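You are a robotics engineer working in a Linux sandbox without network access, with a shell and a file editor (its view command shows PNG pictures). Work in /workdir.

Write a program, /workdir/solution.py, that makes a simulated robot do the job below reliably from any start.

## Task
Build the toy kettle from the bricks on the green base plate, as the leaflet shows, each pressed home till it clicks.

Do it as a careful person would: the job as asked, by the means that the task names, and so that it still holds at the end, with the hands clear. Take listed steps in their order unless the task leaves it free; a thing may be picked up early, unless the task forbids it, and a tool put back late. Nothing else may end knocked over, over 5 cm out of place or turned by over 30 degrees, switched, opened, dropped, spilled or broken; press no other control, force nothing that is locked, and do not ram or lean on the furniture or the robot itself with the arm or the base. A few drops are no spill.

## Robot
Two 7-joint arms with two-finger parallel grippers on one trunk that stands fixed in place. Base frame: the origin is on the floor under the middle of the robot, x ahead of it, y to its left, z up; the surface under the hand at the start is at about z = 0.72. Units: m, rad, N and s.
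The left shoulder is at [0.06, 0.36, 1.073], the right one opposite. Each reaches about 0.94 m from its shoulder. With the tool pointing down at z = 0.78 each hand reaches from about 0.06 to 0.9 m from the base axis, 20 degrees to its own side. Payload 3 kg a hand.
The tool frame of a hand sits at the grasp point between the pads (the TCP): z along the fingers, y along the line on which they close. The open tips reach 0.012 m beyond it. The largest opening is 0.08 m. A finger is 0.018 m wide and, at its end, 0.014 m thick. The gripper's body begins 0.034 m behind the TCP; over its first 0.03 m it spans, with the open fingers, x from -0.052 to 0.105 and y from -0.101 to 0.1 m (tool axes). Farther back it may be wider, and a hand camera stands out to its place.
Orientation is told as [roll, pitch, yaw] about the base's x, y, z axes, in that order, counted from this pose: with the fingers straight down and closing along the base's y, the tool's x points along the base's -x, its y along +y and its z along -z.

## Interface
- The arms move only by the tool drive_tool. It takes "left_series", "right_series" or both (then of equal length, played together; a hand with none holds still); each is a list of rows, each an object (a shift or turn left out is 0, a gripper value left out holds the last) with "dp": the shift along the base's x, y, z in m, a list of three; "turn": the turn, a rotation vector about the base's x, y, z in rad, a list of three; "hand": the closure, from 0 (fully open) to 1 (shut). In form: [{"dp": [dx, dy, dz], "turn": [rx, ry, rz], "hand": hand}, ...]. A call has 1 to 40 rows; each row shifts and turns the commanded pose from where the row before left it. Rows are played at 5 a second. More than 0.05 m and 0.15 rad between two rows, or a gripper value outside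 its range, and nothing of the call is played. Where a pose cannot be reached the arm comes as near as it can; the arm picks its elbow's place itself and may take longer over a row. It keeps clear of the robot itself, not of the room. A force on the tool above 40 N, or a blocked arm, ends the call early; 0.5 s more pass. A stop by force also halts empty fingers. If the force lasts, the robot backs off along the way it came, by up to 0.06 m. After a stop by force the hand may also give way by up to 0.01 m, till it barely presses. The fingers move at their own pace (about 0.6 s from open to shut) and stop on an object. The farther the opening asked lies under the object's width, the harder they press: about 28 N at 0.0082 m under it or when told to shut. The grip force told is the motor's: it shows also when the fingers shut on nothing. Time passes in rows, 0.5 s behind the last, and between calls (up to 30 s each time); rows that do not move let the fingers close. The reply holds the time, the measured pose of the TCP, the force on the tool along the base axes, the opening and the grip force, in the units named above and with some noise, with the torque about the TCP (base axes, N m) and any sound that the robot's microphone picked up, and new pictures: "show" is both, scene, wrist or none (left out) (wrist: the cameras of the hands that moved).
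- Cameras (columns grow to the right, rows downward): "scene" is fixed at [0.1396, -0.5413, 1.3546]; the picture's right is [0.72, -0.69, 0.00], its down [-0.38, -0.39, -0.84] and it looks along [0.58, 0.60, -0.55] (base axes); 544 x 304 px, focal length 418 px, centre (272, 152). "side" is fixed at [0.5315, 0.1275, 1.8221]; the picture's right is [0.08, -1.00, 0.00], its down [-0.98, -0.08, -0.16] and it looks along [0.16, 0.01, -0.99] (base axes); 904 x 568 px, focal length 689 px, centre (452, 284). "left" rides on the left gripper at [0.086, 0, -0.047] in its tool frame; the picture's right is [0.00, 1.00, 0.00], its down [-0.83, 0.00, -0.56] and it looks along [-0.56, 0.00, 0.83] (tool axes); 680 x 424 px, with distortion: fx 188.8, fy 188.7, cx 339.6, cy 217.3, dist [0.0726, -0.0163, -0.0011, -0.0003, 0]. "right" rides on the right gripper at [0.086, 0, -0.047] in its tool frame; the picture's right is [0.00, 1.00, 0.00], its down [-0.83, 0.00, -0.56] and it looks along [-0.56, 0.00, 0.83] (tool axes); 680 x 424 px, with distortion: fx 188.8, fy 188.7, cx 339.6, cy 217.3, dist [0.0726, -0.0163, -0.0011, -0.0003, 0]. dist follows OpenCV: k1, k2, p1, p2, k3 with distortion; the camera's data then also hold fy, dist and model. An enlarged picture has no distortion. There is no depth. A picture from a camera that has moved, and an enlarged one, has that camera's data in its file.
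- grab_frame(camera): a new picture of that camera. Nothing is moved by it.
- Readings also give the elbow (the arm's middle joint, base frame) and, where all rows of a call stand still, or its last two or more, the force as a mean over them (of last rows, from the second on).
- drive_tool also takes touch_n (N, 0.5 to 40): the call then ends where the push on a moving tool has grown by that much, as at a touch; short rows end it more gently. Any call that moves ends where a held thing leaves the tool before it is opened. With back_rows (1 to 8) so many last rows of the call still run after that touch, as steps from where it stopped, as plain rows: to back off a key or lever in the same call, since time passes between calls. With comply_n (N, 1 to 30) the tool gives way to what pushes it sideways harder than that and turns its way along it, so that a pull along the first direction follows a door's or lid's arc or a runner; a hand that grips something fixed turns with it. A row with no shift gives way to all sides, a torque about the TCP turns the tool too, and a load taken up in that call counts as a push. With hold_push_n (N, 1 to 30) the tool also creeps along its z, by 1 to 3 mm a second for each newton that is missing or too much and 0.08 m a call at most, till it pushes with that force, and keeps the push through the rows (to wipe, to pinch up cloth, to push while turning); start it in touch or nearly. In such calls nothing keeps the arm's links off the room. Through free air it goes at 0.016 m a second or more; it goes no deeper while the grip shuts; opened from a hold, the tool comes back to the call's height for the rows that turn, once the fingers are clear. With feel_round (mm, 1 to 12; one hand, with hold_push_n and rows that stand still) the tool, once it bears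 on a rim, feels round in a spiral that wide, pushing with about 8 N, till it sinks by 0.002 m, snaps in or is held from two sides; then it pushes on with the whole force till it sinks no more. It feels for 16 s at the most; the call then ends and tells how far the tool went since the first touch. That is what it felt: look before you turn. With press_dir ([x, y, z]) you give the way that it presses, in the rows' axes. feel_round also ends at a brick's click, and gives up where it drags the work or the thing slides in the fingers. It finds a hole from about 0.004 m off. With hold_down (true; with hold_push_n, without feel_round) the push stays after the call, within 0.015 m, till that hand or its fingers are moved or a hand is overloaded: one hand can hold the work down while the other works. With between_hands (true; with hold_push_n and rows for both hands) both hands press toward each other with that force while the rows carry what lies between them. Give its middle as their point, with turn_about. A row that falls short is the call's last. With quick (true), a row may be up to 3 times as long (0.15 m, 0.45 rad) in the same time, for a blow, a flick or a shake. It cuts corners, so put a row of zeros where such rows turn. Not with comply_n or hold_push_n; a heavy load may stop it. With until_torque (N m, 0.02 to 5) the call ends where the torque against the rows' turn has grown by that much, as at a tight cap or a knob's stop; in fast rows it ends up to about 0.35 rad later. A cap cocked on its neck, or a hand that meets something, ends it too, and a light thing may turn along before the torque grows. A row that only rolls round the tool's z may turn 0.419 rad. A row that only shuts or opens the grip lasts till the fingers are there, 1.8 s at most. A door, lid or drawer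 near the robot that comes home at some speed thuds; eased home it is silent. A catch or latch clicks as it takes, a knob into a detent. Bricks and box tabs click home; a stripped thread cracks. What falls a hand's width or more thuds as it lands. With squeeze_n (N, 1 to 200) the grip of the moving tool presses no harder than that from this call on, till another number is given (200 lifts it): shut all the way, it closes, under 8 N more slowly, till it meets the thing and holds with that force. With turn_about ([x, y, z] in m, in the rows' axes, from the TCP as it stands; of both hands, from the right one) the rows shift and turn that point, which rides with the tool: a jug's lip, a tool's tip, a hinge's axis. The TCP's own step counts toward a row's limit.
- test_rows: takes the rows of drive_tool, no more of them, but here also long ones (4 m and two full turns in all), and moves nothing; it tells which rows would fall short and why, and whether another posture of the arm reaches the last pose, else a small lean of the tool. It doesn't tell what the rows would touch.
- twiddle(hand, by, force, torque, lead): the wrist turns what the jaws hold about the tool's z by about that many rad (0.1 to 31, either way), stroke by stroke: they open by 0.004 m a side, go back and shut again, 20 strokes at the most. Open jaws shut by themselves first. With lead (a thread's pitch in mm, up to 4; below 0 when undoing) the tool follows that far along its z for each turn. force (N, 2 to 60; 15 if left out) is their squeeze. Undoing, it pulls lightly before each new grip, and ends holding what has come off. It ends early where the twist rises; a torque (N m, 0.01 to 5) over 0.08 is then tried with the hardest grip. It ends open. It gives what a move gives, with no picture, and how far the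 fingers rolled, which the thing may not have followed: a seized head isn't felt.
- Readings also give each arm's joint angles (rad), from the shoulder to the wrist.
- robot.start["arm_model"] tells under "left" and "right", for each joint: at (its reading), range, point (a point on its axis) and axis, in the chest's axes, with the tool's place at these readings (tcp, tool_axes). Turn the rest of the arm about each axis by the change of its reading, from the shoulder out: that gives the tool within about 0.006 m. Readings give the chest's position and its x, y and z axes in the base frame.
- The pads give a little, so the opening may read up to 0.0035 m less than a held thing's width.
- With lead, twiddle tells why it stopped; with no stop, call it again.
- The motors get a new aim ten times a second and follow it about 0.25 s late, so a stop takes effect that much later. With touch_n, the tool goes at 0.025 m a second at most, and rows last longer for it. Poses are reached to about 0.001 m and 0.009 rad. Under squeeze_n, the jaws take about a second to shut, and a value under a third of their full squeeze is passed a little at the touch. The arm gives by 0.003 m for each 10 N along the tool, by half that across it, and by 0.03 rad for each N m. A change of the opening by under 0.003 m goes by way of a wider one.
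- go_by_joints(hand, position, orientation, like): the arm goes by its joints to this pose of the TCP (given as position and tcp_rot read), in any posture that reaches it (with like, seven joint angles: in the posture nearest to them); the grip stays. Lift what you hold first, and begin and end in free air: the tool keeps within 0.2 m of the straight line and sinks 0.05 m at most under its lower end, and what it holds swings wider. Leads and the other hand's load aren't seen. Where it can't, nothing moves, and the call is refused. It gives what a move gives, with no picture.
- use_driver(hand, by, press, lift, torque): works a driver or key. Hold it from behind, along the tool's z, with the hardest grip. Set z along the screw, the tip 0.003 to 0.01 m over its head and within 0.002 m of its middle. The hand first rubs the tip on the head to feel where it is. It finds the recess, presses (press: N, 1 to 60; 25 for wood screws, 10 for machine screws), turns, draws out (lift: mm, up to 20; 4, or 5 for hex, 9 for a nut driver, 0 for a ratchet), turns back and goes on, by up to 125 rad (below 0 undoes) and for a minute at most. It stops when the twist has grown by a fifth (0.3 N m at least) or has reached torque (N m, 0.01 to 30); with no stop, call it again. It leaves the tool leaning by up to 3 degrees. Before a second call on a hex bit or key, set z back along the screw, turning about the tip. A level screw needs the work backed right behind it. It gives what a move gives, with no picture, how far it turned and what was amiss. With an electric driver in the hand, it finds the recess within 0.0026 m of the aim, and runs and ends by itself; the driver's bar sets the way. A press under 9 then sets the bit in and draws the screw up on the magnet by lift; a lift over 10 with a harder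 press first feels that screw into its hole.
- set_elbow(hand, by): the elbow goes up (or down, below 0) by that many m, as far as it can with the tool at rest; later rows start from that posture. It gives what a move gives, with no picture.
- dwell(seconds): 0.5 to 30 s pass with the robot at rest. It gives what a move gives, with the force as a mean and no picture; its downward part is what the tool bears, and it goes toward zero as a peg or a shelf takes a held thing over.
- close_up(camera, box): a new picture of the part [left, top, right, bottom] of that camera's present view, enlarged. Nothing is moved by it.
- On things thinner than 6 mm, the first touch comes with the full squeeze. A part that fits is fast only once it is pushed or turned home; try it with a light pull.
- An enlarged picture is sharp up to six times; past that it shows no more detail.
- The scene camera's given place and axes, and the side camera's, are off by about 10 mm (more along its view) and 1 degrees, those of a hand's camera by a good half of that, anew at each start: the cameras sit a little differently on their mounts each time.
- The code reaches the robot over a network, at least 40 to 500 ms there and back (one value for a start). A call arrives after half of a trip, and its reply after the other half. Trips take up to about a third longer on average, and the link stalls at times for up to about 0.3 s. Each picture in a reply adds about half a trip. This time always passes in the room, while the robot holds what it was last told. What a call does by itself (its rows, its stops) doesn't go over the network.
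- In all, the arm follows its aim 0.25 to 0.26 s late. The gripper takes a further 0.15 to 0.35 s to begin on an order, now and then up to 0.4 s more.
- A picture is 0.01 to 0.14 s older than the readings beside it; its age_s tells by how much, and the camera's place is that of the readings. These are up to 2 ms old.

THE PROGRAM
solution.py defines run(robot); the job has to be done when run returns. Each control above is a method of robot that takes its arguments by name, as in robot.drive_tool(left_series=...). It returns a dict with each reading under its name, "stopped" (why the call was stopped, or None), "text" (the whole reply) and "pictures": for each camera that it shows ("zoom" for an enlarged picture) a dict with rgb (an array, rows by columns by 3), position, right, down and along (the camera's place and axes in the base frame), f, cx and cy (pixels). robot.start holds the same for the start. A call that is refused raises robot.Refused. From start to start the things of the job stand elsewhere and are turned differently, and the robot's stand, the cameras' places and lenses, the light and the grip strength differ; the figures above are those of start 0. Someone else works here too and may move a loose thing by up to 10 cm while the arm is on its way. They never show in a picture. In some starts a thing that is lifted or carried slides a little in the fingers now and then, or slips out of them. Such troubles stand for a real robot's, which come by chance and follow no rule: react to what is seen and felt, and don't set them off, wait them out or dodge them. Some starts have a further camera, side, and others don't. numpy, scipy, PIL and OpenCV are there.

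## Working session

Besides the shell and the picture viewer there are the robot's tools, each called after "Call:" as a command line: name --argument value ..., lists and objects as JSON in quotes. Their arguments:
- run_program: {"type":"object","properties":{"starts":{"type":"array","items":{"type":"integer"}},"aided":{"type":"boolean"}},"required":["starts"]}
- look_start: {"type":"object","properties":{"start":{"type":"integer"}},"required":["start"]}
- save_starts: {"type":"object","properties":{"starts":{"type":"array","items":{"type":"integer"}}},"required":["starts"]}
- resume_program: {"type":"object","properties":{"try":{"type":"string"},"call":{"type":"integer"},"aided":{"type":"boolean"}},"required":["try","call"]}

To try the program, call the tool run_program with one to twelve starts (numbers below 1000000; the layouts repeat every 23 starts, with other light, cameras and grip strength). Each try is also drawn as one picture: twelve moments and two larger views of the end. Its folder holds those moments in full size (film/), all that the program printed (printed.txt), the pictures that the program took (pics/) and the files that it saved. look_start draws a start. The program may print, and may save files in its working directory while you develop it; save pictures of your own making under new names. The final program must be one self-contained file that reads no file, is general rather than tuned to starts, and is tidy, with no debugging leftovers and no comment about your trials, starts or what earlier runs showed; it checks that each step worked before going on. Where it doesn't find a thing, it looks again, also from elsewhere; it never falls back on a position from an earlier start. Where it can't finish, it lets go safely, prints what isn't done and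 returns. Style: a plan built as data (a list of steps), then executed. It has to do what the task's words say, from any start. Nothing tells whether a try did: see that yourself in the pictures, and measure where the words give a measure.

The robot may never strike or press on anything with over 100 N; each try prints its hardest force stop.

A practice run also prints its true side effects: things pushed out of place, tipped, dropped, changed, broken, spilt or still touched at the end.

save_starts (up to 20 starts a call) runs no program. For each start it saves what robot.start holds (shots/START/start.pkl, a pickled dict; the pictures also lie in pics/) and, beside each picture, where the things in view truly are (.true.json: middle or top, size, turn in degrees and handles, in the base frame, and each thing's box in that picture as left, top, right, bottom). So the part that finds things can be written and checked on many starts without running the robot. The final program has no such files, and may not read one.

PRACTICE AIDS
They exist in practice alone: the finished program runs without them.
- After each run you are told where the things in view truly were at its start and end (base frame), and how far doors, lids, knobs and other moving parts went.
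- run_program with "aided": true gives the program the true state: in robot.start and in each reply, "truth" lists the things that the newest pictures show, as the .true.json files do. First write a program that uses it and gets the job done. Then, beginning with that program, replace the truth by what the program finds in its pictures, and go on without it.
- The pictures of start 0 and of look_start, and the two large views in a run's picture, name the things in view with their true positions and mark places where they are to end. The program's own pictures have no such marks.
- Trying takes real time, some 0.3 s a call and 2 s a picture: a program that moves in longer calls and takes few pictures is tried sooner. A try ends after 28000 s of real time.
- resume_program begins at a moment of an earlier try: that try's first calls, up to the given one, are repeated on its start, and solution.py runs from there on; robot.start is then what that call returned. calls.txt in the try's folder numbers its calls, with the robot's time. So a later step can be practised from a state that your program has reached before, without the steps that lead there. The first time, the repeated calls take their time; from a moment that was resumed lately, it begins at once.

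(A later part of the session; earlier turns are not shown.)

View /workdir/tmp/g.png

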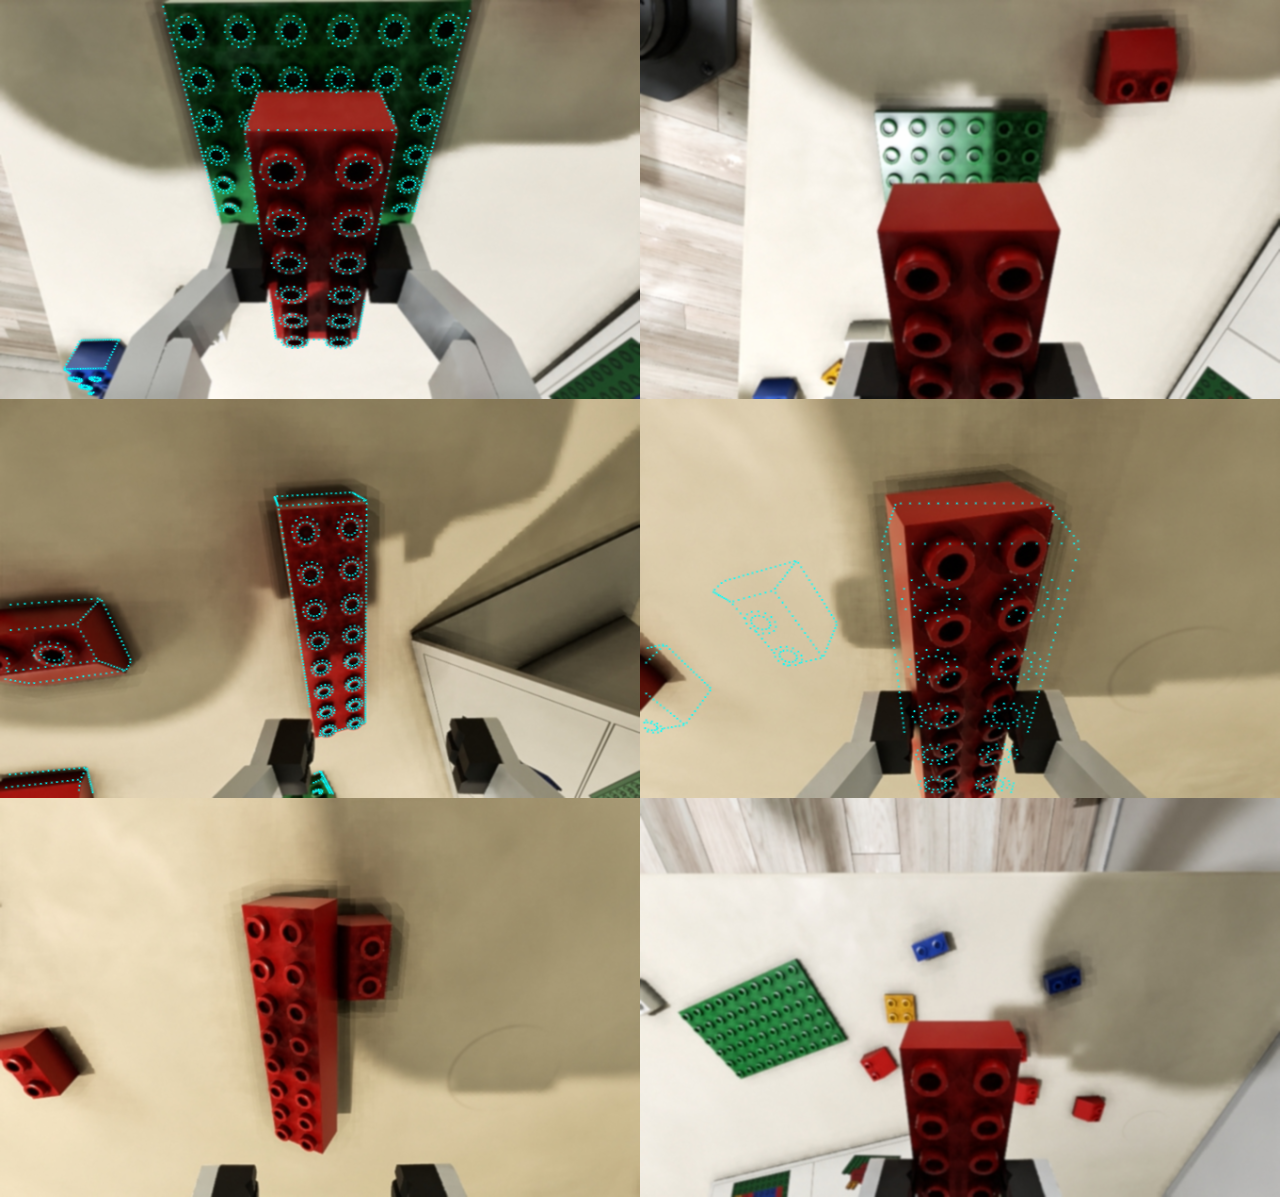

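```bash
cd /workdir && W=150 ./L 026_start52 147 152 | grep "\. l"; W=150 ./L 026_start56 152 156 | grep "\. l"; W=150 ./L 026_start57 | awk '/press_home <red two-by-e/{f=1} f' | grep -E "\. l|home" | head -30 | sed -E 's/err \[[^]]*\] //'; for s in 59 62; do W=130 ./L 026_start$s | awk '/slipped/{f=1} f' | grep -E "look|take|-> \[<|->.*<" | head -14 | tr '\n' ';'; echo; done
```

```text
#148 . l 3 [732.7 141.1 772.5] err [-1.05 -0.5 -0.6] [-0.26 -0.12 0.29] F [-0.4, 0.4, 0.7] o0.0 
#149 . l 3 [733.5 142.3 766.5] err [-0.25 0.7 0.4] [-0.26 -0.12 0.29] F [0.5, -1.3, -0.7] o0.0 
#150 . l 16 [733.4 141.4 762.4] err [5.51 -2.1 18.85] [-0.3 -1.07 -0.06] F [0.3, -0.9, 1.7] o14.0 heard: click stops so far: 1, the hardest at 40 N st
#151 . l 3 [734.3 142.8 773.8] err [0.9 1.4 -0.6] [0.34 0.35 0.06] F [-0.2, 0.0, -1.0] o0.2 stops so far: 1, the hardest at 40 N
#152 . l 3 [734.5 142.2 799.5] err [0.75 0.6 -0.2] [0.16 0.07 -0.05] F [-0.6, 1.2, 0.6] o0.2 stops so far: 1, the hardest at 40 N
#152 . l 3 [721.2 120. 774.1] err [0.82 1.5 -0.27] [0.16 -0.04 0.25] F [0.0, -0.7, -0.2] o0.1 
#153 . l 3 [720.1 119.2 767.2] err [-0.28 0.7 -0.17] [0.06 -0.1 0.25] F [-0.7, 1.0, -0.6] o0.1 
#154 . l 16 [719.3 118.1 764.8] err [4.71 -2.52 19.99] [-0.41 -1.08 -0.04] F [-0.1, 0.8, 32.3] o0.1 
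#155 . l 4 [720. 117.4 762.3] err [6.15 -3.49 20.1] [-0.45 -1.23 -0.15] F [1.0, -0.7, 0.7] o5.8 heard: click stops so far: 1, the hardest at 40 N stop
#156 . l 3 [719.2 118.4 773.5] err [-0.8 1. -0.8] [0.04 0.16 0.11] F [-0.6, 0.1, 0.4] o0.0 stops so far: 1, the hardest at 40 N
#192 press_home <red two-by-eig c1>
#193 . l 3 [731.7 120.4 793.] [0.15 -0.07 -0.28] F [-0.4, -1.5, -0.5] o0.0 
#194 . l 3 [732.3 120.3 785.9] [-0.21 -0.08 0.07] F [-0.1, -0.6, 0.8] o0.0 
#195 . l 16 [732.2 120. 784.] [-0.48 -1.13 0.01] F [0.3, -0.4, 33.3] o0.0 
#196 . l 4 [732.1 120. 783.9] [-0.4 -1.35 0.01] F [1.5, -0.6, 34.8] o0.0 
#197 . l 3 [732. 120. 783.9] [-0.4 -1.35 0.01] F [1.1, 0.6, 36.1] o0.0 
#198 . l 7 [732.2 120.2 783.9] [-0.11 -0.04 0.13] F [0.0, -0.2, 2.5] o0.0 
#198 PRINT home red two-by-eight brick False 2.46
#199 . l 3 [732.6 120.2 795.3] [-0.15 0.07 0.01] F [-0.2, -0.4, 0.9] o0.0 
#200 . l 3 [721.2 150.2 793.] [-0.2 0.05 0.01] F [-0.1, 0.5, 0.9] o0.0 
#201 . l 3 [720.2 150.8 786.9] [-0.15 0.07 0.01] F [0.1, -0.6, 0.6] o0.0 
#202 . l 16 [719.6 151.6 782.] [-0.62 -1.46 0.13] F [-1.4, 3.1, 29.9] o0.0 
#203 . l 5 [719.6 151.6 781.9] [-0.69 -1.61 0.13] F [-3.2, 4.6, 36.8] o0.0 
#204 . l 12 [719.7 151.5 781.9] [-0.57 -1.44 0.01] F [-1.7, 1.4, 37.0] o0.0 
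#205 . l 6 [719.7 151.9 782.1] [-0.07 -0.15 0.01] F [-1.0, -0.1, 3.0] o0.0 
#205 PRINT home red two-by-eight brick False 0.46
#206 . l 3 [719.7 152.8 792.8] [0.08 -0.21 0.01] F [-0.2, 0.0, 0.5] o0.0 
#207 . l 4 [742.8 90.5 793.9] [0.08 -0.21 0.01] F [-1.0, -0.3, -0.1] o0.0 
#208 . l 3 [743. 90.2 786.4] [0.08 -0.21 0.01] F [0.0, 0.1, -0.5] o0.0 
#209 . l 16 [743.3 89.5 781.5] [-0.21 -1.12 0.01] F [2.1, -1.2, 26.7] o0.0 
#210 . l 5 [743.2 89.5 781.4] [-0.28 -1.27 0.01] F [1.3, -0.2, 36.3] o0.0 
#211 . l 12 [743.1 89.6 781.4] [-0.44 -1.33 0.01] F [2.6, -1.6, 34.9] o0.0 
#212 . l 7 [743.3 89.5 781.6] [-0.02 0.05 0.01] F [0.5, 0.0, 1.2] o0.0 
#212 PRINT home red two-by-eight brick False -0.04
#213 . l 3 [743.1 89.8 792.5] [-0.02 0.05 0.01] F [-0.2, -0.7, -0.5] o0.0 
#214 . l 3 [731.9 121.4 795.1] [-0.02 0.05 0.01] F [0.2, -0.5, -0.1] o0.0 
#215 . l 3 [731.7 120.2 786.9] [-0.02 0.05 0.01] F [-0.5, -0.7, -0.1] o0.0 
#216 . l 16 [731.9 120.1 781.5] [-0.28 -1.18 0.01] F [1.1, -0.3, 29.6] o0.0 
#217 . l 5 [731.9 120.2 781.2] [-0.51 -1.39 0.01] F [-1.5, -0.5, 36.8] o0.0 heard: click
#218 . l 6 [733.3 119.6 781.3] [0. 0. 0.01] F [-0.8, 0.3, 3.9] o0.0 
#78 look left v29 f394;#79 look left v30 f650;#81 look left v31 f300;#82 look left v32 f1152;#85 look right v33 f288;#86 look right v34 f1132;#89 look left v35 f298;#90 look left v36 f1154;#91 look left v37 f1134;#91 -> [<red sloped bri [894.11 349.97 719.89] -51.8 q0.89> <red sloped bri [811.25 268.33 719.89] -72.5 q0.87>] ;#92 look left v38 f1146;#93 look left v39 f1131;#93 -> [<red sloped bri [894.3 349.84 719.89] -51.9 q0.88>] ;#94 look left v40 f1087;
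#143 look left v56 f387;#144 look left v57 f640;#146 look left v58 f288;#147 look left v59 f1154;#150 look right v60 f300;#151 look right v61 f1138;#154 look left v62 f292;#155 look left v63 f1138;#156 look left v64 f1129;#156 -> [<red sloped bri [795.69 335.43 719.79] -121.4 q0.82>] ;#157 look left v65 f1131;#157 -> [<red sloped bri [796.22 211.24 719.78] 89.4 q0.84>] ;#158 look left v66 f1146;#158 -> [<red sloped bri [808.05 418.57 719.78] -112.2 q0.88>] ;
```

```bash
cd /workdir && wc -l src/* && cat build.sh && cat src/a_head.py src/b_shapes.py
```

```text
   17 src/a_head.py
  205 src/b_shapes.py
  209 src/c_vision.py
  217 src/d_finding.py
  350 src/e_planning.py
  196 src/f_hand.py
  445 src/g_job.py
 1639 total
#!/bin/bash
# ./build.sh [final | RUN CALL]
cd /workdir; cat src/*.py > solution.py
[ "$1" = final ] || cat dev_tail.py >> solution.py
if [ -n "$2" ]; then python - "$1" "$2" <<'P'
import sys,glob,pickle,base64
d=sorted(glob.glob(f'runs/*{sys.argv[1]}*'))[-1]; n=int(sys.argv[2]); st=pickle.load(open(d+'/states.pkl','rb'))[n]
s=open('solution.py').read().replace('#RESUME','_RESUME=%r'%base64.b64encode(pickle.dumps((n,st))).decode())
open('solution.py','w').write(s); print(d,n,'step',st['step'])
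P
fi
python -c "import ast;ast.parse(open('/workdir/solution.py').read())"
"""Build the toy kettle of the leaflet on the green base plate.

The hand cameras find the parts by fitting their known shapes to the pictures. Parts
that the building hand cannot take as they lie are first laid within its reach. Each
part is then set on its studs, felt into them and pressed until it clicks.
"""
from contextlib import suppress
from dataclasses import dataclass, field, replace
from functools import cache
from itertools import islice, product

import cv2
import numpy as np
from scipy.optimize import least_squares
from scipy.spatial import cKDTree
from scipy.spatial.transform import Rotation

# ---------------------------------------------------------------------------- geometry

UP = np.array([0.0, 0.0, 1.0])


def rot(vector):
    return Rotation.from_rotvec(vector).as_matrix()


def rotvec(matrix):
    return Rotation.from_matrix(matrix).as_rotvec()


def rot_z(angle):
    c, s = np.cos(angle), np.sin(angle)
    return np.array([[c, -s, 0.0], [s, c, 0.0], [0.0, 0.0, 1.0]])


def frame(position=(0, 0, 0), axes=None):
    pose = np.eye(4)
    pose[:3, 3] = position
    if axes is not None:
        pose[:3, :3] = axes
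    return pose


def inverse(pose):
    return frame(-pose[:3, :3].T @ pose[:3, 3], pose[:3, :3].T)


def apply(pose, points):
    return np.asarray(points) @ pose[:3, :3].T + pose[:3, 3]


def shifted(pose, shift):
    return frame(pose[:3, 3] + shift, pose[:3, :3])


def difference(pose, other):
    """The shift and the turn that lead from the other pose to this one."""
    return np.r_[pose[:3, 3] - other[:3, 3], rotvec(pose[:3, :3] @ other[:3, :3].T)]


def heading(pose):
    return np.arctan2(pose[1, 0], pose[0, 0])


def wrap(angle):
    return (angle + np.pi) % (2 * np.pi) - np.pi


def unit(vector):
    return vector / np.maximum(np.linalg.norm(vector, axis=-1, keepdims=True), 1e-12)


def ramp(value, low, high):
    return np.clip((value - low) / (high - low), 0.0, 1.0)


# ---------------------------------------------------------------------------- the parts

PITCH = 0.016
BRICK_HEIGHT = 0.0192
PLATE_HEIGHT = 0.0064
STUD_HEIGHT = 0.0042
STUD_RADIUS = 0.00467
HOLE_RADIUS = 0.00293
SIDE_PLAY = 0.0002
TOE_HEIGHT = 0.0067
ARCH_HEIGHT = 0.013

BODY, RIM, HOLE = range(3)


class Shape:
    """A prism with studs. Its origin is the middle of its underside, x is its length."""

    def __init__(self, name, colour, length, width, height, sloped=False, arched=False):
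        self.name, self.colour, self.height, self.sloped = name, colour, height, sloped
        self.half = a, b = length * PITCH / 2 - SIDE_PLAY, width * PITCH / 2 - SIDE_PLAY
        self.symmetry = 1 if sloped else 4 if length == width else 2
        columns = (np.arange(length) - (length - 1) / 2) * PITCH
        rows = (np.arange(width) - (width - 1) / 2) * PITCH
        self.studs = np.array(list(product(columns[:1] if sloped else columns, rows)))
        top = [(a, TOE_HEIGHT), (0, height)] if sloped else [(a, height)]
        profile = np.array([(x, 0, z) for x, z in [(-a, 0), (a, 0), *top, (-a, height)]])
        following = np.roll(profile, -1, axis=0)
        across = np.array([0.0, 1.0, 0.0])
        outward = unit(np.cross(across, following - profile))
        self.normals = np.vstack([outward, across, -across])
        self.offsets = np.r_[np.sum(outward * profile, axis=1), b, b]
        self.corners = np.vstack([profile + b * across, profile - b * across])
        self.box = np.array([[-a, -b, 0], [a, b, height + STUD_HEIGHT]])

        samples = []
        for i, (start, end) in enumerate(zip(profile, following)):
            lines = [(start - b * across, start + b * across, outward[i - 1])]
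            lines += [(start + s * b * across, end + s * b * across, s * across) for s in (1, -1)]
            for p, q, other in lines:
                count = max(2, round(np.linalg.norm(q - p) / 0.002))
                for point in p + np.outer((np.arange(count) + 0.5) / count, q - p):
                    if not (arched and abs(point[0]) < PITCH and point[2] < ARCH_HEIGHT):
                        samples.append((point, unit(q - p), outward[i], other, BODY))
        angles = (np.arange(14) + 0.5) * 2 * np.pi / 14
        spokes = np.c_[np.cos(angles), np.sin(angles), 0 * angles]
        self.tops = np.c_[self.studs, np.full(len(self.studs), height + STUD_HEIGHT)]
        for top, spoke in product(self.tops, spokes):
            samples.append((top + STUD_RADIUS * spoke, np.cross(UP, spoke), UP, spoke, RIM))
            samples.append((top + HOLE_RADIUS * spoke, np.cross(UP, spoke), UP, spoke, HOLE))
        self.points, self.tangents, self.faces, self.flanks, self.types = map(np.array, zip(*samples))
        self.hull = np.vstack([self.corners, self.points[self.types == RIM]])
        self.skin = np.vstack([self.corners, self.points[self.types == BODY][::2], self.points[self.types == RIM][::3]])

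    def hides(self, points, eye):
        """Which of the points (in this shape's frame) it hides from the eye."""
        rays = eye - points
        slack = self.offsets - 0.0003 - points @ self.normals.T
        rate = rays @ self.normals.T
        cross = slack / np.where(np.abs(rate) < 1e-12, 1e-12, rate)
        enter = np.where(rate < -1e-12, cross, 0.0).max(axis=1)
        leave = np.where(rate >= -1e-12, cross, 1.0).min(axis=1)
        hidden = np.maximum(enter, 0.0) < leave
        top = self.height + STUD_HEIGHT - 0.0003
        low = np.flatnonzero(~hidden & (points[:, 2] < top) & (rays[:, 2] > 1e-6))
        start, ray = points[low], rays[low]
        first = np.maximum(0.0, (self.height - start[:, 2]) / ray[:, 2])[:, None]
        last = ((top - start[:, 2]) / ray[:, 2])[:, None]
        to_stud = self.studs[None] - start[:, None, :2]
        flat = ray[:, None, :2]
        along = np.clip(np.sum(to_stud * flat, axis=2) / (np.sum(flat ** 2, axis=2) + 1e-12), first, last)
        hidden[low] = (np.linalg.norm(to_stud - along[..., None] * flat, axis=2) < STUD_RADIUS).any(axis=1)
        return hidden


BASE = Shape("green base plate", "green", 10, 6, PLATE_HEIGHT)
RED_SIX = Shape("red two-by-six brick", "red", 6, 2, BRICK_HEIGHT)
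RED_EIGHT = Shape("red two-by-eight brick", "red", 8, 2, BRICK_HEIGHT)
WHITE = Shape("white two-by-two brick", "white", 2, 2, BRICK_HEIGHT)
SLOPE = Shape("red sloped brick", "red", 2, 2, BRICK_HEIGHT, sloped=True)
YELLOW = Shape("yellow two-by-two plate", "yellow", 2, 2, PLATE_HEIGHT)
POST = Shape("blue one-by-two brick", "blue", 1, 2, BRICK_HEIGHT)
ARCH = Shape("blue arch brick", "blue", 4, 2, BRICK_HEIGHT, arched=True)
LOOSE_SHAPES = (RED_SIX, RED_EIGHT, WHITE, SLOPE, YELLOW, POST, ARCH)


@dataclass(eq=False)
class Part:
    shape: Shape
    pose: np.ndarray
    quality: float = 0.0

    @property
    def centre(self):
        return apply(self.pose, self.shape.box.mean(axis=0))

    @property
    def hull(self):
        return apply(self.pose, self.shape.hull)

    @property
    def skin(self):
        return apply(self.pose, self.shape.skin)

    def overlaps(self, other):
        """Whether the middle of either lies within the other."""
        return any(np.all(np.abs(apply(inverse(a.pose), b.centre) - a.shape.box.mean(axis=0))
                          < np.ptp(a.shape.box, axis=0) / 2 + 0.004) for a, b in ((self, other), (other, self)))



@dataclass(frozen=True)
class Brick:
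    """A part's place in the model. Columns count along the base plate towards the spout."""
    shape: Shape
    column: int
    layer: int
    turned: bool = False
    tips: float = 0.003     # how far the fingertips stay over its underside
    grip: float = 0.0       # where along its length it is pressed

    def on(self, plate):
        x = self.column * PITCH + self.shape.half[0] - BASE.half[0]
        z = PLATE_HEIGHT + self.layer * BRICK_HEIGHT
        return Part(self.shape, plate @ frame([x, 0, z], rot_z(np.pi * self.turned)))


KETTLE = [
    Brick(RED_SIX, column=1, layer=0, tips=0.007),
    Brick(RED_EIGHT, column=1, layer=1, grip=-PITCH),
    Brick(WHITE, column=3, layer=2),
    Brick(SLOPE, column=1, layer=2, turned=True),
    Brick(SLOPE, column=5, layer=2),
    Brick(YELLOW, column=3, layer=3, tips=0.0013),
    Brick(SLOPE, column=7, layer=2, turned=True),
    Brick(POST, column=2, layer=3, tips=0.008),
    Brick(POST, column=5, layer=3, tips=0.008),
    Brick(YELLOW, column=8, layer=3, tips=0.0013, grip=-0.007),
    Brick(ARCH, column=2, layer=4),
]


def model(plate, bricks):
    return [Part(BASE, plate), *(brick.on(plate) for brick in bricks)]
```

```bash
cd /workdir && cat src/c_vision.py
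```

```text
# ---------------------------------------------------------------------------- seeing

HUES = {"red": (0, 16), "yellow": (39, 17), "green": (135, 40), "blue": (225, 28)}


class View:
    """An undistorted picture with its camera and the maps that the fits read."""

    def __init__(self, picture, correction=np.eye(4), occluders=()):
        axes = np.column_stack([picture[key] for key in ("right", "down", "along")])
        self.given = frame(picture["position"], Rotation.from_matrix(axes).as_matrix())
        self.pose = self.given @ correction
        self.focal, self.middle = picture["f"], np.array([picture["cx"], picture["cy"]]) - 0.5
        self.occluders = occluders
        rgb = cv2.GaussianBlur(picture["rgb"].astype(np.float32), (0, 0), 0.7)
        self.size = np.array(rgb.shape[1::-1])
        coarse = rgb[::4, ::4].reshape(-1, 3)
        pale = (coarse.min(axis=1) > 0.6 * coarse.max(axis=1)) & (coarse.max(axis=1) < 250)
        tint = np.median(coarse[pale] / (coarse[pale].mean(axis=1, keepdims=True) + 1), axis=0) \
            if pale.sum() > 200 else np.ones(3)
        self.rgb = rgb
        hue, saturation, value = cv2.split(cv2.cvtColor((rgb / tint).astype(np.float32), cv2.COLOR_RGB2HSV))
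        saturation = saturation * value / (value + 6)
        self.colours = {}
        for colour, (middle, width) in HUES.items():
            off = np.abs((hue - middle + 180) % 360 - 180)
            least = 0.30 if colour == "yellow" else 0.18
            self.colours[colour] = ((1 - ramp(off, width, width + 6))
                                    * ramp(saturation, least, least + 0.25)).astype(np.float32)
        self.colours["white"] = np.clip(1 - sum(self.colours.values()), 0, 1)

    @property
    def eye(self):
        return self.pose[:3, 3]

    def project(self, points):
        local = apply(inverse(self.pose), points)
        return self.focal * local[..., :2] / np.maximum(local[..., 2:], 1e-3) + self.middle

    def rays(self, pixels):
        flat = (np.asarray(pixels, float) - self.middle) / self.focal
        return np.concatenate([flat, np.ones_like(flat[..., :1])], axis=-1) @ self.pose[:3, :3].T

    def on_level(self, pixels, height):
        rays = self.rays(pixels)
        return self.eye + rays * ((height - self.eye[2]) / np.minimum(rays[..., 2:], -1e-3))

    def scale(self, point):
        """Pixels to the metre at a point."""
        return self.focal / max(apply(inverse(self.pose), point)[2], 1e-3)

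    def contains(self, pixels, margin=2):
        return np.all((pixels >= margin) & (pixels < self.size - 1 - margin), axis=-1)

    def sample(self, image, pixels):
        pixels = np.ascontiguousarray(pixels, dtype=np.float32)
        return cv2.remap(image, pixels, None, cv2.INTER_LINEAR, borderMode=cv2.BORDER_REPLICATE)

    def silhouette(self, points, grow=0):
        mask = np.zeros(self.size[::-1], np.uint8)
        points = points[apply(inverse(self.pose), points)[:, 2] > 0.015]
        if len(points) < 3:
            return mask.astype(bool)
        hull = cv2.convexHull((self.project(points) * 8).round().astype(np.int32))
        cv2.fillConvexPoly(mask, hull, 1, shift=3)
        if grow:
            cv2.polylines(mask, [hull], True, 1, 2 * grow + 1, shift=3)
        return mask.astype(bool)

    def share(self, part):
        """How much of a part's outline is filled with its colour."""
        mask = self.silhouette(part.hull)
        return self.colours[part.shape.colour][mask].sum() / max(mask.sum(), 1)

    def shows(self, part, share=1.0):
        points = apply(part.pose, part.shape.points[::3])
        return np.mean(self.contains(self.project(points)) & ~self.behind_gripper(points)) >= share

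    def behind_gripper(self, points):
        hidden = np.zeros(len(points), bool)
        for pose, half in self.occluders:
            start = apply(inverse(pose), points)
            ray = apply(inverse(pose), self.eye) - start
            ray = np.where(np.abs(ray) < 1e-9, 1e-9, ray)
            near, far = (-half - start) / ray, (half - start) / ray
            enter, leave = np.minimum(near, far).max(axis=1), np.maximum(near, far).min(axis=1)
            hidden |= (enter < leave) & (leave > 0) & (enter < 1)
        return hidden


@dataclass
class Edges:
    """Visible edge samples of some parts, in the frame of the first of them."""
    points: np.ndarray
    tangents: np.ndarray
    outward: np.ndarray
    types: np.ndarray
    outline: np.ndarray
    colours: np.ndarray

    def __getitem__(self, chosen):
        return Edges(*(values[chosen] for values in vars(self).values()))

    def project(self, view, pose):
        """Their pixels, and unit normals that point away from the part or the hole."""
        points = apply(pose, self.points)
        pixels = view.project(points)
        along = unit(view.project(points + 1e-4 * self.tangents @ pose[:3, :3].T) - pixels)
        away = view.project(points + 1e-4 * self.outward @ pose[:3, :3].T) - pixels
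        normals = np.c_[-along[:, 1], along[:, 0]]
        return pixels, normals * np.where(np.sum(normals * away, axis=1) < 0, -1, 1)[:, None]


def visible_edges(view, parts, others=()):
    found = []
    for part in parts:
        shape = part.shape
        sight = unit(apply(inverse(part.pose), view.eye) - shape.points)
        face, flank = np.sum(sight * shape.faces, axis=1), np.sum(sight * shape.flanks, axis=1)
        body = shape.types == BODY
        points = apply(part.pose, shape.points)
        seen = np.where(body, np.maximum(face, flank), face) > 0.1
        seen &= view.contains(view.project(points), 4) & ~view.behind_gripper(points)
        for other in (*parts, *others):
            to_other = inverse(other.pose)
            seen[seen] = ~other.shape.hides(apply(to_other, points[seen]), apply(to_other, view.eye))
        outward = np.where(body[:, None], shape.faces + shape.flanks, shape.flanks)
        local = inverse(parts[0].pose) @ part.pose
        found.append((apply(local, shape.points[seen]), shape.tangents[seen] @ local[:3, :3].T,
                      outward[seen] @ local[:3, :3].T, shape.types[seen],
                      (body & (np.minimum(face, flank) < 0))[seen], np.full(seen.sum(), shape.colour)))
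    return Edges(*(np.concatenate(column) for column in zip(*found)))


def edge_strengths(view, edges, pixels, normals, steps):
    """How much the picture looks like each sample's kind of edge, at steps along its normal."""
    places = pixels[:, None] + normals[:, None] * steps[None, :, None]
    half = normals[:, None] * 0.8
    inner, outer = view.sample(view.rgb, places - half), view.sample(view.rgb, places + half)
    level = (inner + outer).max(axis=2).mean(axis=1, keepdims=True) / 2 + 25
    strength = np.linalg.norm(outer - inner, axis=2) / level
    holes = edges.types == HOLE
    strength[holes] *= ((outer - inner)[holes].sum(axis=2) > 0)
    for colour in set(edges.colours[edges.outline]) - {"white"}:
        own = edges.outline & (edges.colours == colour)
        inside = view.sample(view.colours[colour], places[own] - 2.5 * half[own])
        outside = view.sample(view.colours[colour], places[own] + 2.5 * half[own])
        strength[own] *= 0.15 + 1.85 * np.clip(inside - outside, 0, 1)
    return strength


def match_edges(view, edges, pose, reach):
    """For each sample: its pixel, its normal, the offset of the edge found and a weight."""
    pixels, normals = edges.project(view, pose)
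    steps = np.linspace(-reach - 1, reach + 1, 2 * int(np.ceil((reach + 1) * 1.5)) + 1)
    strength = edge_strengths(view, edges, pixels, normals, steps)
    inner = strength[:, 1:-1]
    peaks = (inner >= strength[:, :-2]) & (inner > strength[:, 2:])
    merit = np.where(peaks, inner * np.exp(-0.5 * (steps[1:-1] / (0.7 * reach)) ** 2), 0)
    best, row = merit.argmax(axis=1) + 1, np.arange(len(pixels))
    before, peak, after = (strength[row, best + i] for i in (-1, 0, 1))
    between = np.clip(0.5 * (before - after) / np.minimum(before - 2 * peak + after, -1e-6), -0.5, 0.5)
    offsets = steps[best] + between * (steps[1] - steps[0])
    weights = ramp(peak, 0.03, 0.2) * (merit.max(axis=1) > 0) * view.contains(pixels, 3)
    return pixels, normals, offsets, weights


ON_TABLE = np.array([0.02, 0.02, 0.0002, 0.001, 0.001, 0.5])
ANY_WAY = np.array([0.02, 0.02, 0.02, 0.1, 0.1, 0.5])


def fit(view, parts, others=(), freedom=ON_TABLE, axes=np.eye(3), reach=0.003):
    """Move a rigid group of parts until its edges lie on the picture's.

    freedom holds the expected shifts and turns along and about the given axes. Returns
    the first part in its new pose; its quality is the share of edges that were found.
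    """
    first = parts[0]
    pose, total = first.pose, np.zeros(6)
    scale = view.scale(first.centre)
    basis = np.kron(np.eye(2), axes) * freedom
    edges, weights = None, np.zeros(1)
    for turn, share in enumerate((1, 1, 0.7, 0.7, 0.5, 0.35, 0.25, 0.25)):
        if turn % 3 == 0:
            carried = pose @ inverse(first.pose)
            edges = visible_edges(view, [replace(p, pose=carried @ p.pose) for p in parts], others)
            if len(edges.points) < 20:
                return replace(first, quality=0.0)
        span = max(reach * scale * share, 2.0)
        _, normals, offsets, weights = match_edges(view, edges, pose, span)
        points = apply(pose, edges.points)
        local = apply(inverse(view.pose), points)
        pull = np.c_[normals, -np.sum(normals * local[:, :2], axis=1) / local[:, 2]]
        pull = (pull * view.focal / local[:, 2:]) @ view.pose[:3, :3].T
        pivot = apply(pose, first.shape.box.mean(axis=0))
        jacobian = np.c_[pull, np.cross(points - pivot, pull)] @ basis
        step = np.zeros(6)
        for _ in range(3):
            trust = weights / (1 + ((offsets - jacobian @ step) / max(0.3 * span, 0.6)) ** 2) / 10
            step = np.linalg.solve(jacobian.T @ (trust[:, None] * jacobian) + np.eye(6),
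                                   jacobian.T @ (trust * offsets) - total)
        total += step
        twist = basis @ step
        pose = frame(pivot + twist[:3], rot(twist[3:])) @ frame(-pivot) @ pose
    tolerance = max(0.0004 * scale, 0.9)
    _, _, offsets, weights = match_edges(view, edges, pose, 2.5 * tolerance)
    return replace(first, pose=pose, quality=float(np.mean(weights * (np.abs(offsets) < tolerance))))
```

```bash
cd /workdir && cat src/d_finding.py
```

```text
# ---------------------------------------------------------------------------- finding

LIKELY, FAIR, SURE = 0.35, 0.47, 0.55


def patches(view, mask):
    """The connected patches of a mask that lie mostly within the picture."""
    mask = cv2.morphologyEx(mask.astype(np.uint8), cv2.MORPH_CLOSE, np.ones((int(view.focal / 200) * 2 + 1,) * 2, np.uint8))
    for contour in cv2.findContours(mask, cv2.RETR_EXTERNAL, cv2.CHAIN_APPROX_NONE)[0]:
        if len(contour) > 30 and view.contains(contour[:, 0]).mean() > 0.8:
            yield cv2.drawContours(np.zeros_like(mask), [contour], -1, 1, -1).astype(bool)


def outline_guesses(view, shape, mask, level, screened=False):
    """The poses on the table in which the shape covers most of a patch, with that share."""
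    height = level + shape.height / 2
    border = cv2.convexHull(cv2.findNonZero(mask.astype(np.uint8)))
    possible = cv2.fillConvexPoly(np.zeros(mask.shape, np.uint8), border, 1) | screened
    gain = np.where(possible, mask, -1.0).astype(np.float32)
    ground = view.on_level(border[:, 0], height)
    centre = (ground.min(axis=0) + ground.max(axis=0)) / 2
    half = np.ptp(ground, axis=0).max() / 2 + np.hypot(*shape.half) + 0.01
    if half > 0.3:
        return []
    cell = max(0.001, half / 90)
    steps = np.arange(-half, half, cell)
    grid = centre + np.stack([*np.meshgrid(steps, steps), np.zeros((len(steps),) * 2)], axis=2)
    pixels = view.project(grid)
    plan = view.sample(gain, pixels) * view.contains(pixels, 0)
    guesses = []
    for yaw in np.arange(0, 2 * np.pi / shape.symmetry - 1e-6, np.radians(4)):
        pose = frame([*centre[:2], level], rot_z(yaw))
        hull = (view.on_level(view.project(apply(pose, shape.hull)), height) - grid[0, 0])[:, :2] / cell
        start = np.floor(hull.min(axis=0))
        size = np.minimum(np.ceil(hull.max(axis=0) - start + 1).astype(int), len(steps))
        template = cv2.fillConvexPoly(np.zeros(size[::-1], np.float32),
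                                      cv2.convexHull(((hull - start) * 8).astype(np.int32)), 1.0, shift=3)
        cover = cv2.GaussianBlur(cv2.matchTemplate(plan, template, cv2.TM_CCORR), (0, 0), 1.5)
        _, best, _, place = cv2.minMaxLoc(cover)
        guesses.append((best / max(np.sum(plan > 0.5), 1), Part(shape, shifted(pose, [*(place - start) * cell, 0]))))
    return distinct(guesses, 6 if shape.sloped else 2)


def distinct(guesses, count):
    """The best of some (merit, part) pairs, no two of them turned nearly alike."""
    kept = []
    for merit, part in sorted(guesses, key=lambda guess: -guess[0]):
        n = part.shape.symmetry
        if all(abs(wrap(n * (heading(part.pose) - heading(other.pose)))) > 0.3 * n for _, other in kept):
            kept.append((merit, part))
    return kept[:count]


def fit_nearby(view, part, others):
    """Fit a part; where that fits poorly, try it half a stud to either side as well."""
    first = fit(view, [part], others)
    if first.quality > 0.65 or part.shape.half[0] < 2 * PITCH:
        return first
    fits = [fit(view, [replace(part, pose=part.pose @ frame([x, 0, 0]))], others) for x in (-0.007, 0.007)]
    return max([first, *fits], key=lambda part: part.quality)


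def find_coloured(view, shapes, level, allowed, others):
    for mask in patches(view, (view.colours[shapes[0].colour] > 0.5) & allowed):
        whole = mask.sum()
        while mask.sum() > max(0.08 * whole, 60):
            guesses = [guess for shape in shapes for guess in outline_guesses(view, shape, mask, level)]
            best = max((cover for cover, _ in guesses), default=0.0)
            fits = [(cover, fit_nearby(view, part, others)) for cover, part in guesses if cover > max(0.7 * best, 0.1)]
            _, part = max(fits, key=lambda pair: pair[0] * pair[1].quality ** 2, default=(0, None))
            if part is None or part.quality < LIKELY:
                break
            yield part
            mask = mask & ~view.silhouette(part.hull, 2)


def find_white(view, shapes, level, allowed, others):
    """White hardly differs from the table, so it is sought by its edges around small dark spots."""
    shape, = shapes
    height = level + shape.height
    grey = np.log(view.rgb.mean(axis=2) + 10)
    scale = view.scale(view.on_level(view.size / 2, height))
    plain = cv2.erode(((view.colours["white"] > 0.6) & allowed).astype(np.uint8), np.ones((7, 7), np.uint8))
    spot = np.ones((int(0.004 * scale) * 2 + 1,) * 2, np.uint8)
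    dark = np.minimum(cv2.morphologyEx(grey, cv2.MORPH_BLACKHAT, spot), 0.6)
    dark = cv2.morphologyEx(dark, cv2.MORPH_OPEN, np.ones((int(0.0007 * scale) * 2 + 1,) * 2, np.uint8))
    detail = cv2.GaussianBlur(dark * plain, (0, 0), 0.009 * scale)
    slopes = cv2.merge([cv2.Sobel(grey, cv2.CV_32F, *order) * plain / 8 for order in ((1, 0), (0, 1))])
    shifts = np.array(list(product(np.arange(-14, 15) * 0.001, repeat=2)))
    for _ in range(5):
        pixel = np.array(cv2.minMaxLoc(detail)[3])
        centre = view.on_level(pixel, height)
        cv2.circle(detail, pixel.tolist(), int(0.03 * view.scale(centre)), 0.0, -1)
        moves = shifts * view.scale(centre)
        guesses = []
        for yaw in np.radians(np.arange(0, 90, 7.5)):
            part = Part(shape, frame([*centre[:2], level], rot_z(yaw)))
            edges = visible_edges(view, [part], others)
            if len(edges.points) > 100:
                pixels, normals = edges.project(view, part.pose)
                rise = np.sum(view.sample(slopes, pixels[None] + moves[:, None]) * normals, axis=2)
                merit = np.clip(np.where(edges.types == HOLE, 2 * rise, np.abs(rise)), -0.04, 0.04).mean(axis=1)
                moved = view.on_level(pixel + moves[merit.argmax()], height)
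                guesses.append((merit.max(), replace(part, pose=shifted(part.pose, moved - centre))))
        for _, part in distinct(guesses, 2):
            part = fit(view, [part], others, reach=0.002)
            holes = view.project(apply(part.pose, shape.tops))[None]
            if np.sort(view.sample(dark, holes)[0])[1] > 0.05 and view.share(part) > 0.6:
                yield part


def find_parts(view, level, others=(), screens=(), expected=(), least=SURE):
    """The loose parts that stand on the table in full view. Others and screens are known things."""
    allowed = np.ones(view.size[::-1], bool)
    for points in (*screens, *(other.hull for other in others if other.shape is not BASE)):
        allowed &= ~view.silhouette(points)
    candidates = [fit(view, [part], others) for part in expected if view.shows(part, 0.8)]
    for colour in sorted({shape.colour for shape in LOOSE_SHAPES}):
        finder = find_white if colour == "white" else find_coloured
        candidates += finder(view, [shape for shape in LOOSE_SHAPES if shape.colour == colour], level, allowed, others)
    found = []
    for part in sorted(candidates, key=lambda part: (LIKELY - part.quality) * len(part.shape.points)):
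        if part.quality >= least and view.shows(part, 0.9) and view.share(part) > 0.35 \
                and not any(part.overlaps(other) for other in found):
            found.append(part)
    return found


def find_plate(view, level, bricks=(), least=SURE):
    """The base plate, with these bricks on it, as a camera of uncertain seat sees it, or None."""
    green = view.colours["green"] > 0.5
    coloured = view.colours["white"] < 0.5 if bricks else green
    masks = [mask & green for mask in patches(view, coloured)]
    fits = []
    for mask in sorted((mask for mask in masks if mask.sum() > 200), key=np.count_nonzero)[-3:]:
        guesses = [guess for lift in (-0.012, 0.0, 0.012)
                   for guess in outline_guesses(view, BASE, mask, level + lift, coloured & ~green)]
        for cover, part in sorted(guesses, key=lambda guess: -guess[0])[:3]:
            for turn in (0, np.pi)[:1 + bool(bricks)] if cover > 0.6 else ():
                rough = fit(view, model(part.pose @ frame(axes=rot_z(turn)), bricks), freedom=ANY_WAY, reach=0.005)
                fits.append(fit(view, model(rough.pose, bricks), freedom=ANY_WAY))
    return max((part for part in fits if part.quality >= least), key=lambda part: part.quality, default=None)


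def turned_like(part, yaw):
    """The same part, described by that of its symmetric poses that heads nearest to a yaw."""
    step = 2 * np.pi / part.shape.symmetry
    turn = step * round(wrap(yaw - heading(part.pose)) / step)
    return replace(part, pose=part.pose @ frame(axes=rot_z(turn)))


def calibrate(sightings):
    """From (camera name, view, plate) triples: each camera's true seat, the plate's pose, the misfit."""
    names = sorted({name for name, _, _ in sightings})
    guess = sightings[0][2].pose
    matches = []
    for name, view, plate in sightings:
        plate = turned_like(plate, heading(guess))
        edges = visible_edges(view, [plate])
        pixels, normals, offsets, weights = match_edges(view, edges, plate.pose, 2.0)
        matches.append((name, view, edges.points, pixels + normals * offsets[:, None], normals, weights))

    def unpack(x):
        seats = {name: frame(seat[:3], rot(seat[3:])) for name, seat in zip(names, x[4:].reshape(-1, 6))}
        return seats, frame(guess[:3, 3] + x[:3], rot_z(heading(guess) + x[3]))

    def misfits(x):
        seats, pose = unpack(x)
        for name, view, points, pixels, normals, weights in matches:
            local = apply(inverse(view.given @ seats[name]) @ pose, points)
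            seen = view.focal * local[:, :2] / local[:, 2:] + view.middle
            yield weights * np.sum((seen - pixels) * normals, axis=1)

    solved = least_squares(lambda x: np.concatenate([*misfits(x), 30 * x[4:]]), np.zeros(4 + 6 * len(names)),
                           loss="soft_l1", f_scale=0.7, x_scale=0.01)
    return *unpack(solved.x), max(np.mean(np.abs(misfit)) for misfit in misfits(solved.x))


LEAFLET_WIDTH, LEAFLET_LENGTH, LEAFLET_DEPTH = 0.42, 0.305, 0.195
LEAFLET_RISE = np.array([0.0, np.sin(np.radians(30)), np.cos(np.radians(30))])
PRINT_MIDDLE, PRINT_WIDTH = 0.011, 0.282


def find_leaflet(views, level, plate):
    """The pose of the leaflet's lower edge: the plane on which two views of its prints agree."""
    inks = [cv2.merge([view.colours[ink] * ~view.silhouette(plate.hull, 3) for ink in ("green", "red", "blue")])
            for view in views]

    def agreement(place, cell):
        pose = frame([place[0], plate.pose[1, 3], level], rot_z(3 * place[1] - np.pi / 2))
        across, up = np.meshgrid(np.arange(-0.34, 0.34, cell), np.arange(0.015, 0.2, cell))
        points = apply(pose, across[..., None] * [1, 0, 0] + up[..., None] * LEAFLET_RISE)
        first, second = (view.sample(ink, view.project(points)) for view, ink in zip(views, inks))
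        return first * second, across, up, pose

    best = plate.pose[0, 3] + 0.25, 0.0
    for stride, count, cell, used in ((0.014, 14, 0.008, 1), (0.004, 6, 0.003, 3), (0.001, 3, 0.002, 3)):
        steps = np.arange(-count, count + 1) * stride
        best = max(product(best[0] + steps, best[1] + steps),
                   key=lambda place: agreement(place, cell)[0][..., :used].sum())
    both, across, up, pose = agreement(best, 0.002)
    lowest = across[(both[..., 0] > 0.3) & (up < 0.1)]
    if len(lowest) < 100:
        return None
    left, right = np.percentile(lowest, [2, 98])
    return pose @ frame([(left + right) / 2 - PRINT_MIDDLE, 0, 0]) if abs(right - left - PRINT_WIDTH) < 0.03 else None


def find_table_edge(view, level):
    """How far ahead the table begins: the sharpest line that runs right across the picture."""
    ahead, across = np.arange(0.45, 0.65, 0.001), view.eye[1] + np.arange(-0.2, 0.2, 0.002)
    grid = np.stack([*np.meshgrid(ahead, across), np.full((len(across), len(ahead)), level)], axis=2)
    change = np.linalg.norm(np.diff(view.sample(view.rgb, view.project(grid)), axis=1), axis=2)
    sharpness = np.percentile(change, 30, axis=0)
    return ahead[np.flatnonzero(sharpness > 0.6 * sharpness.max())[-1]]
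```

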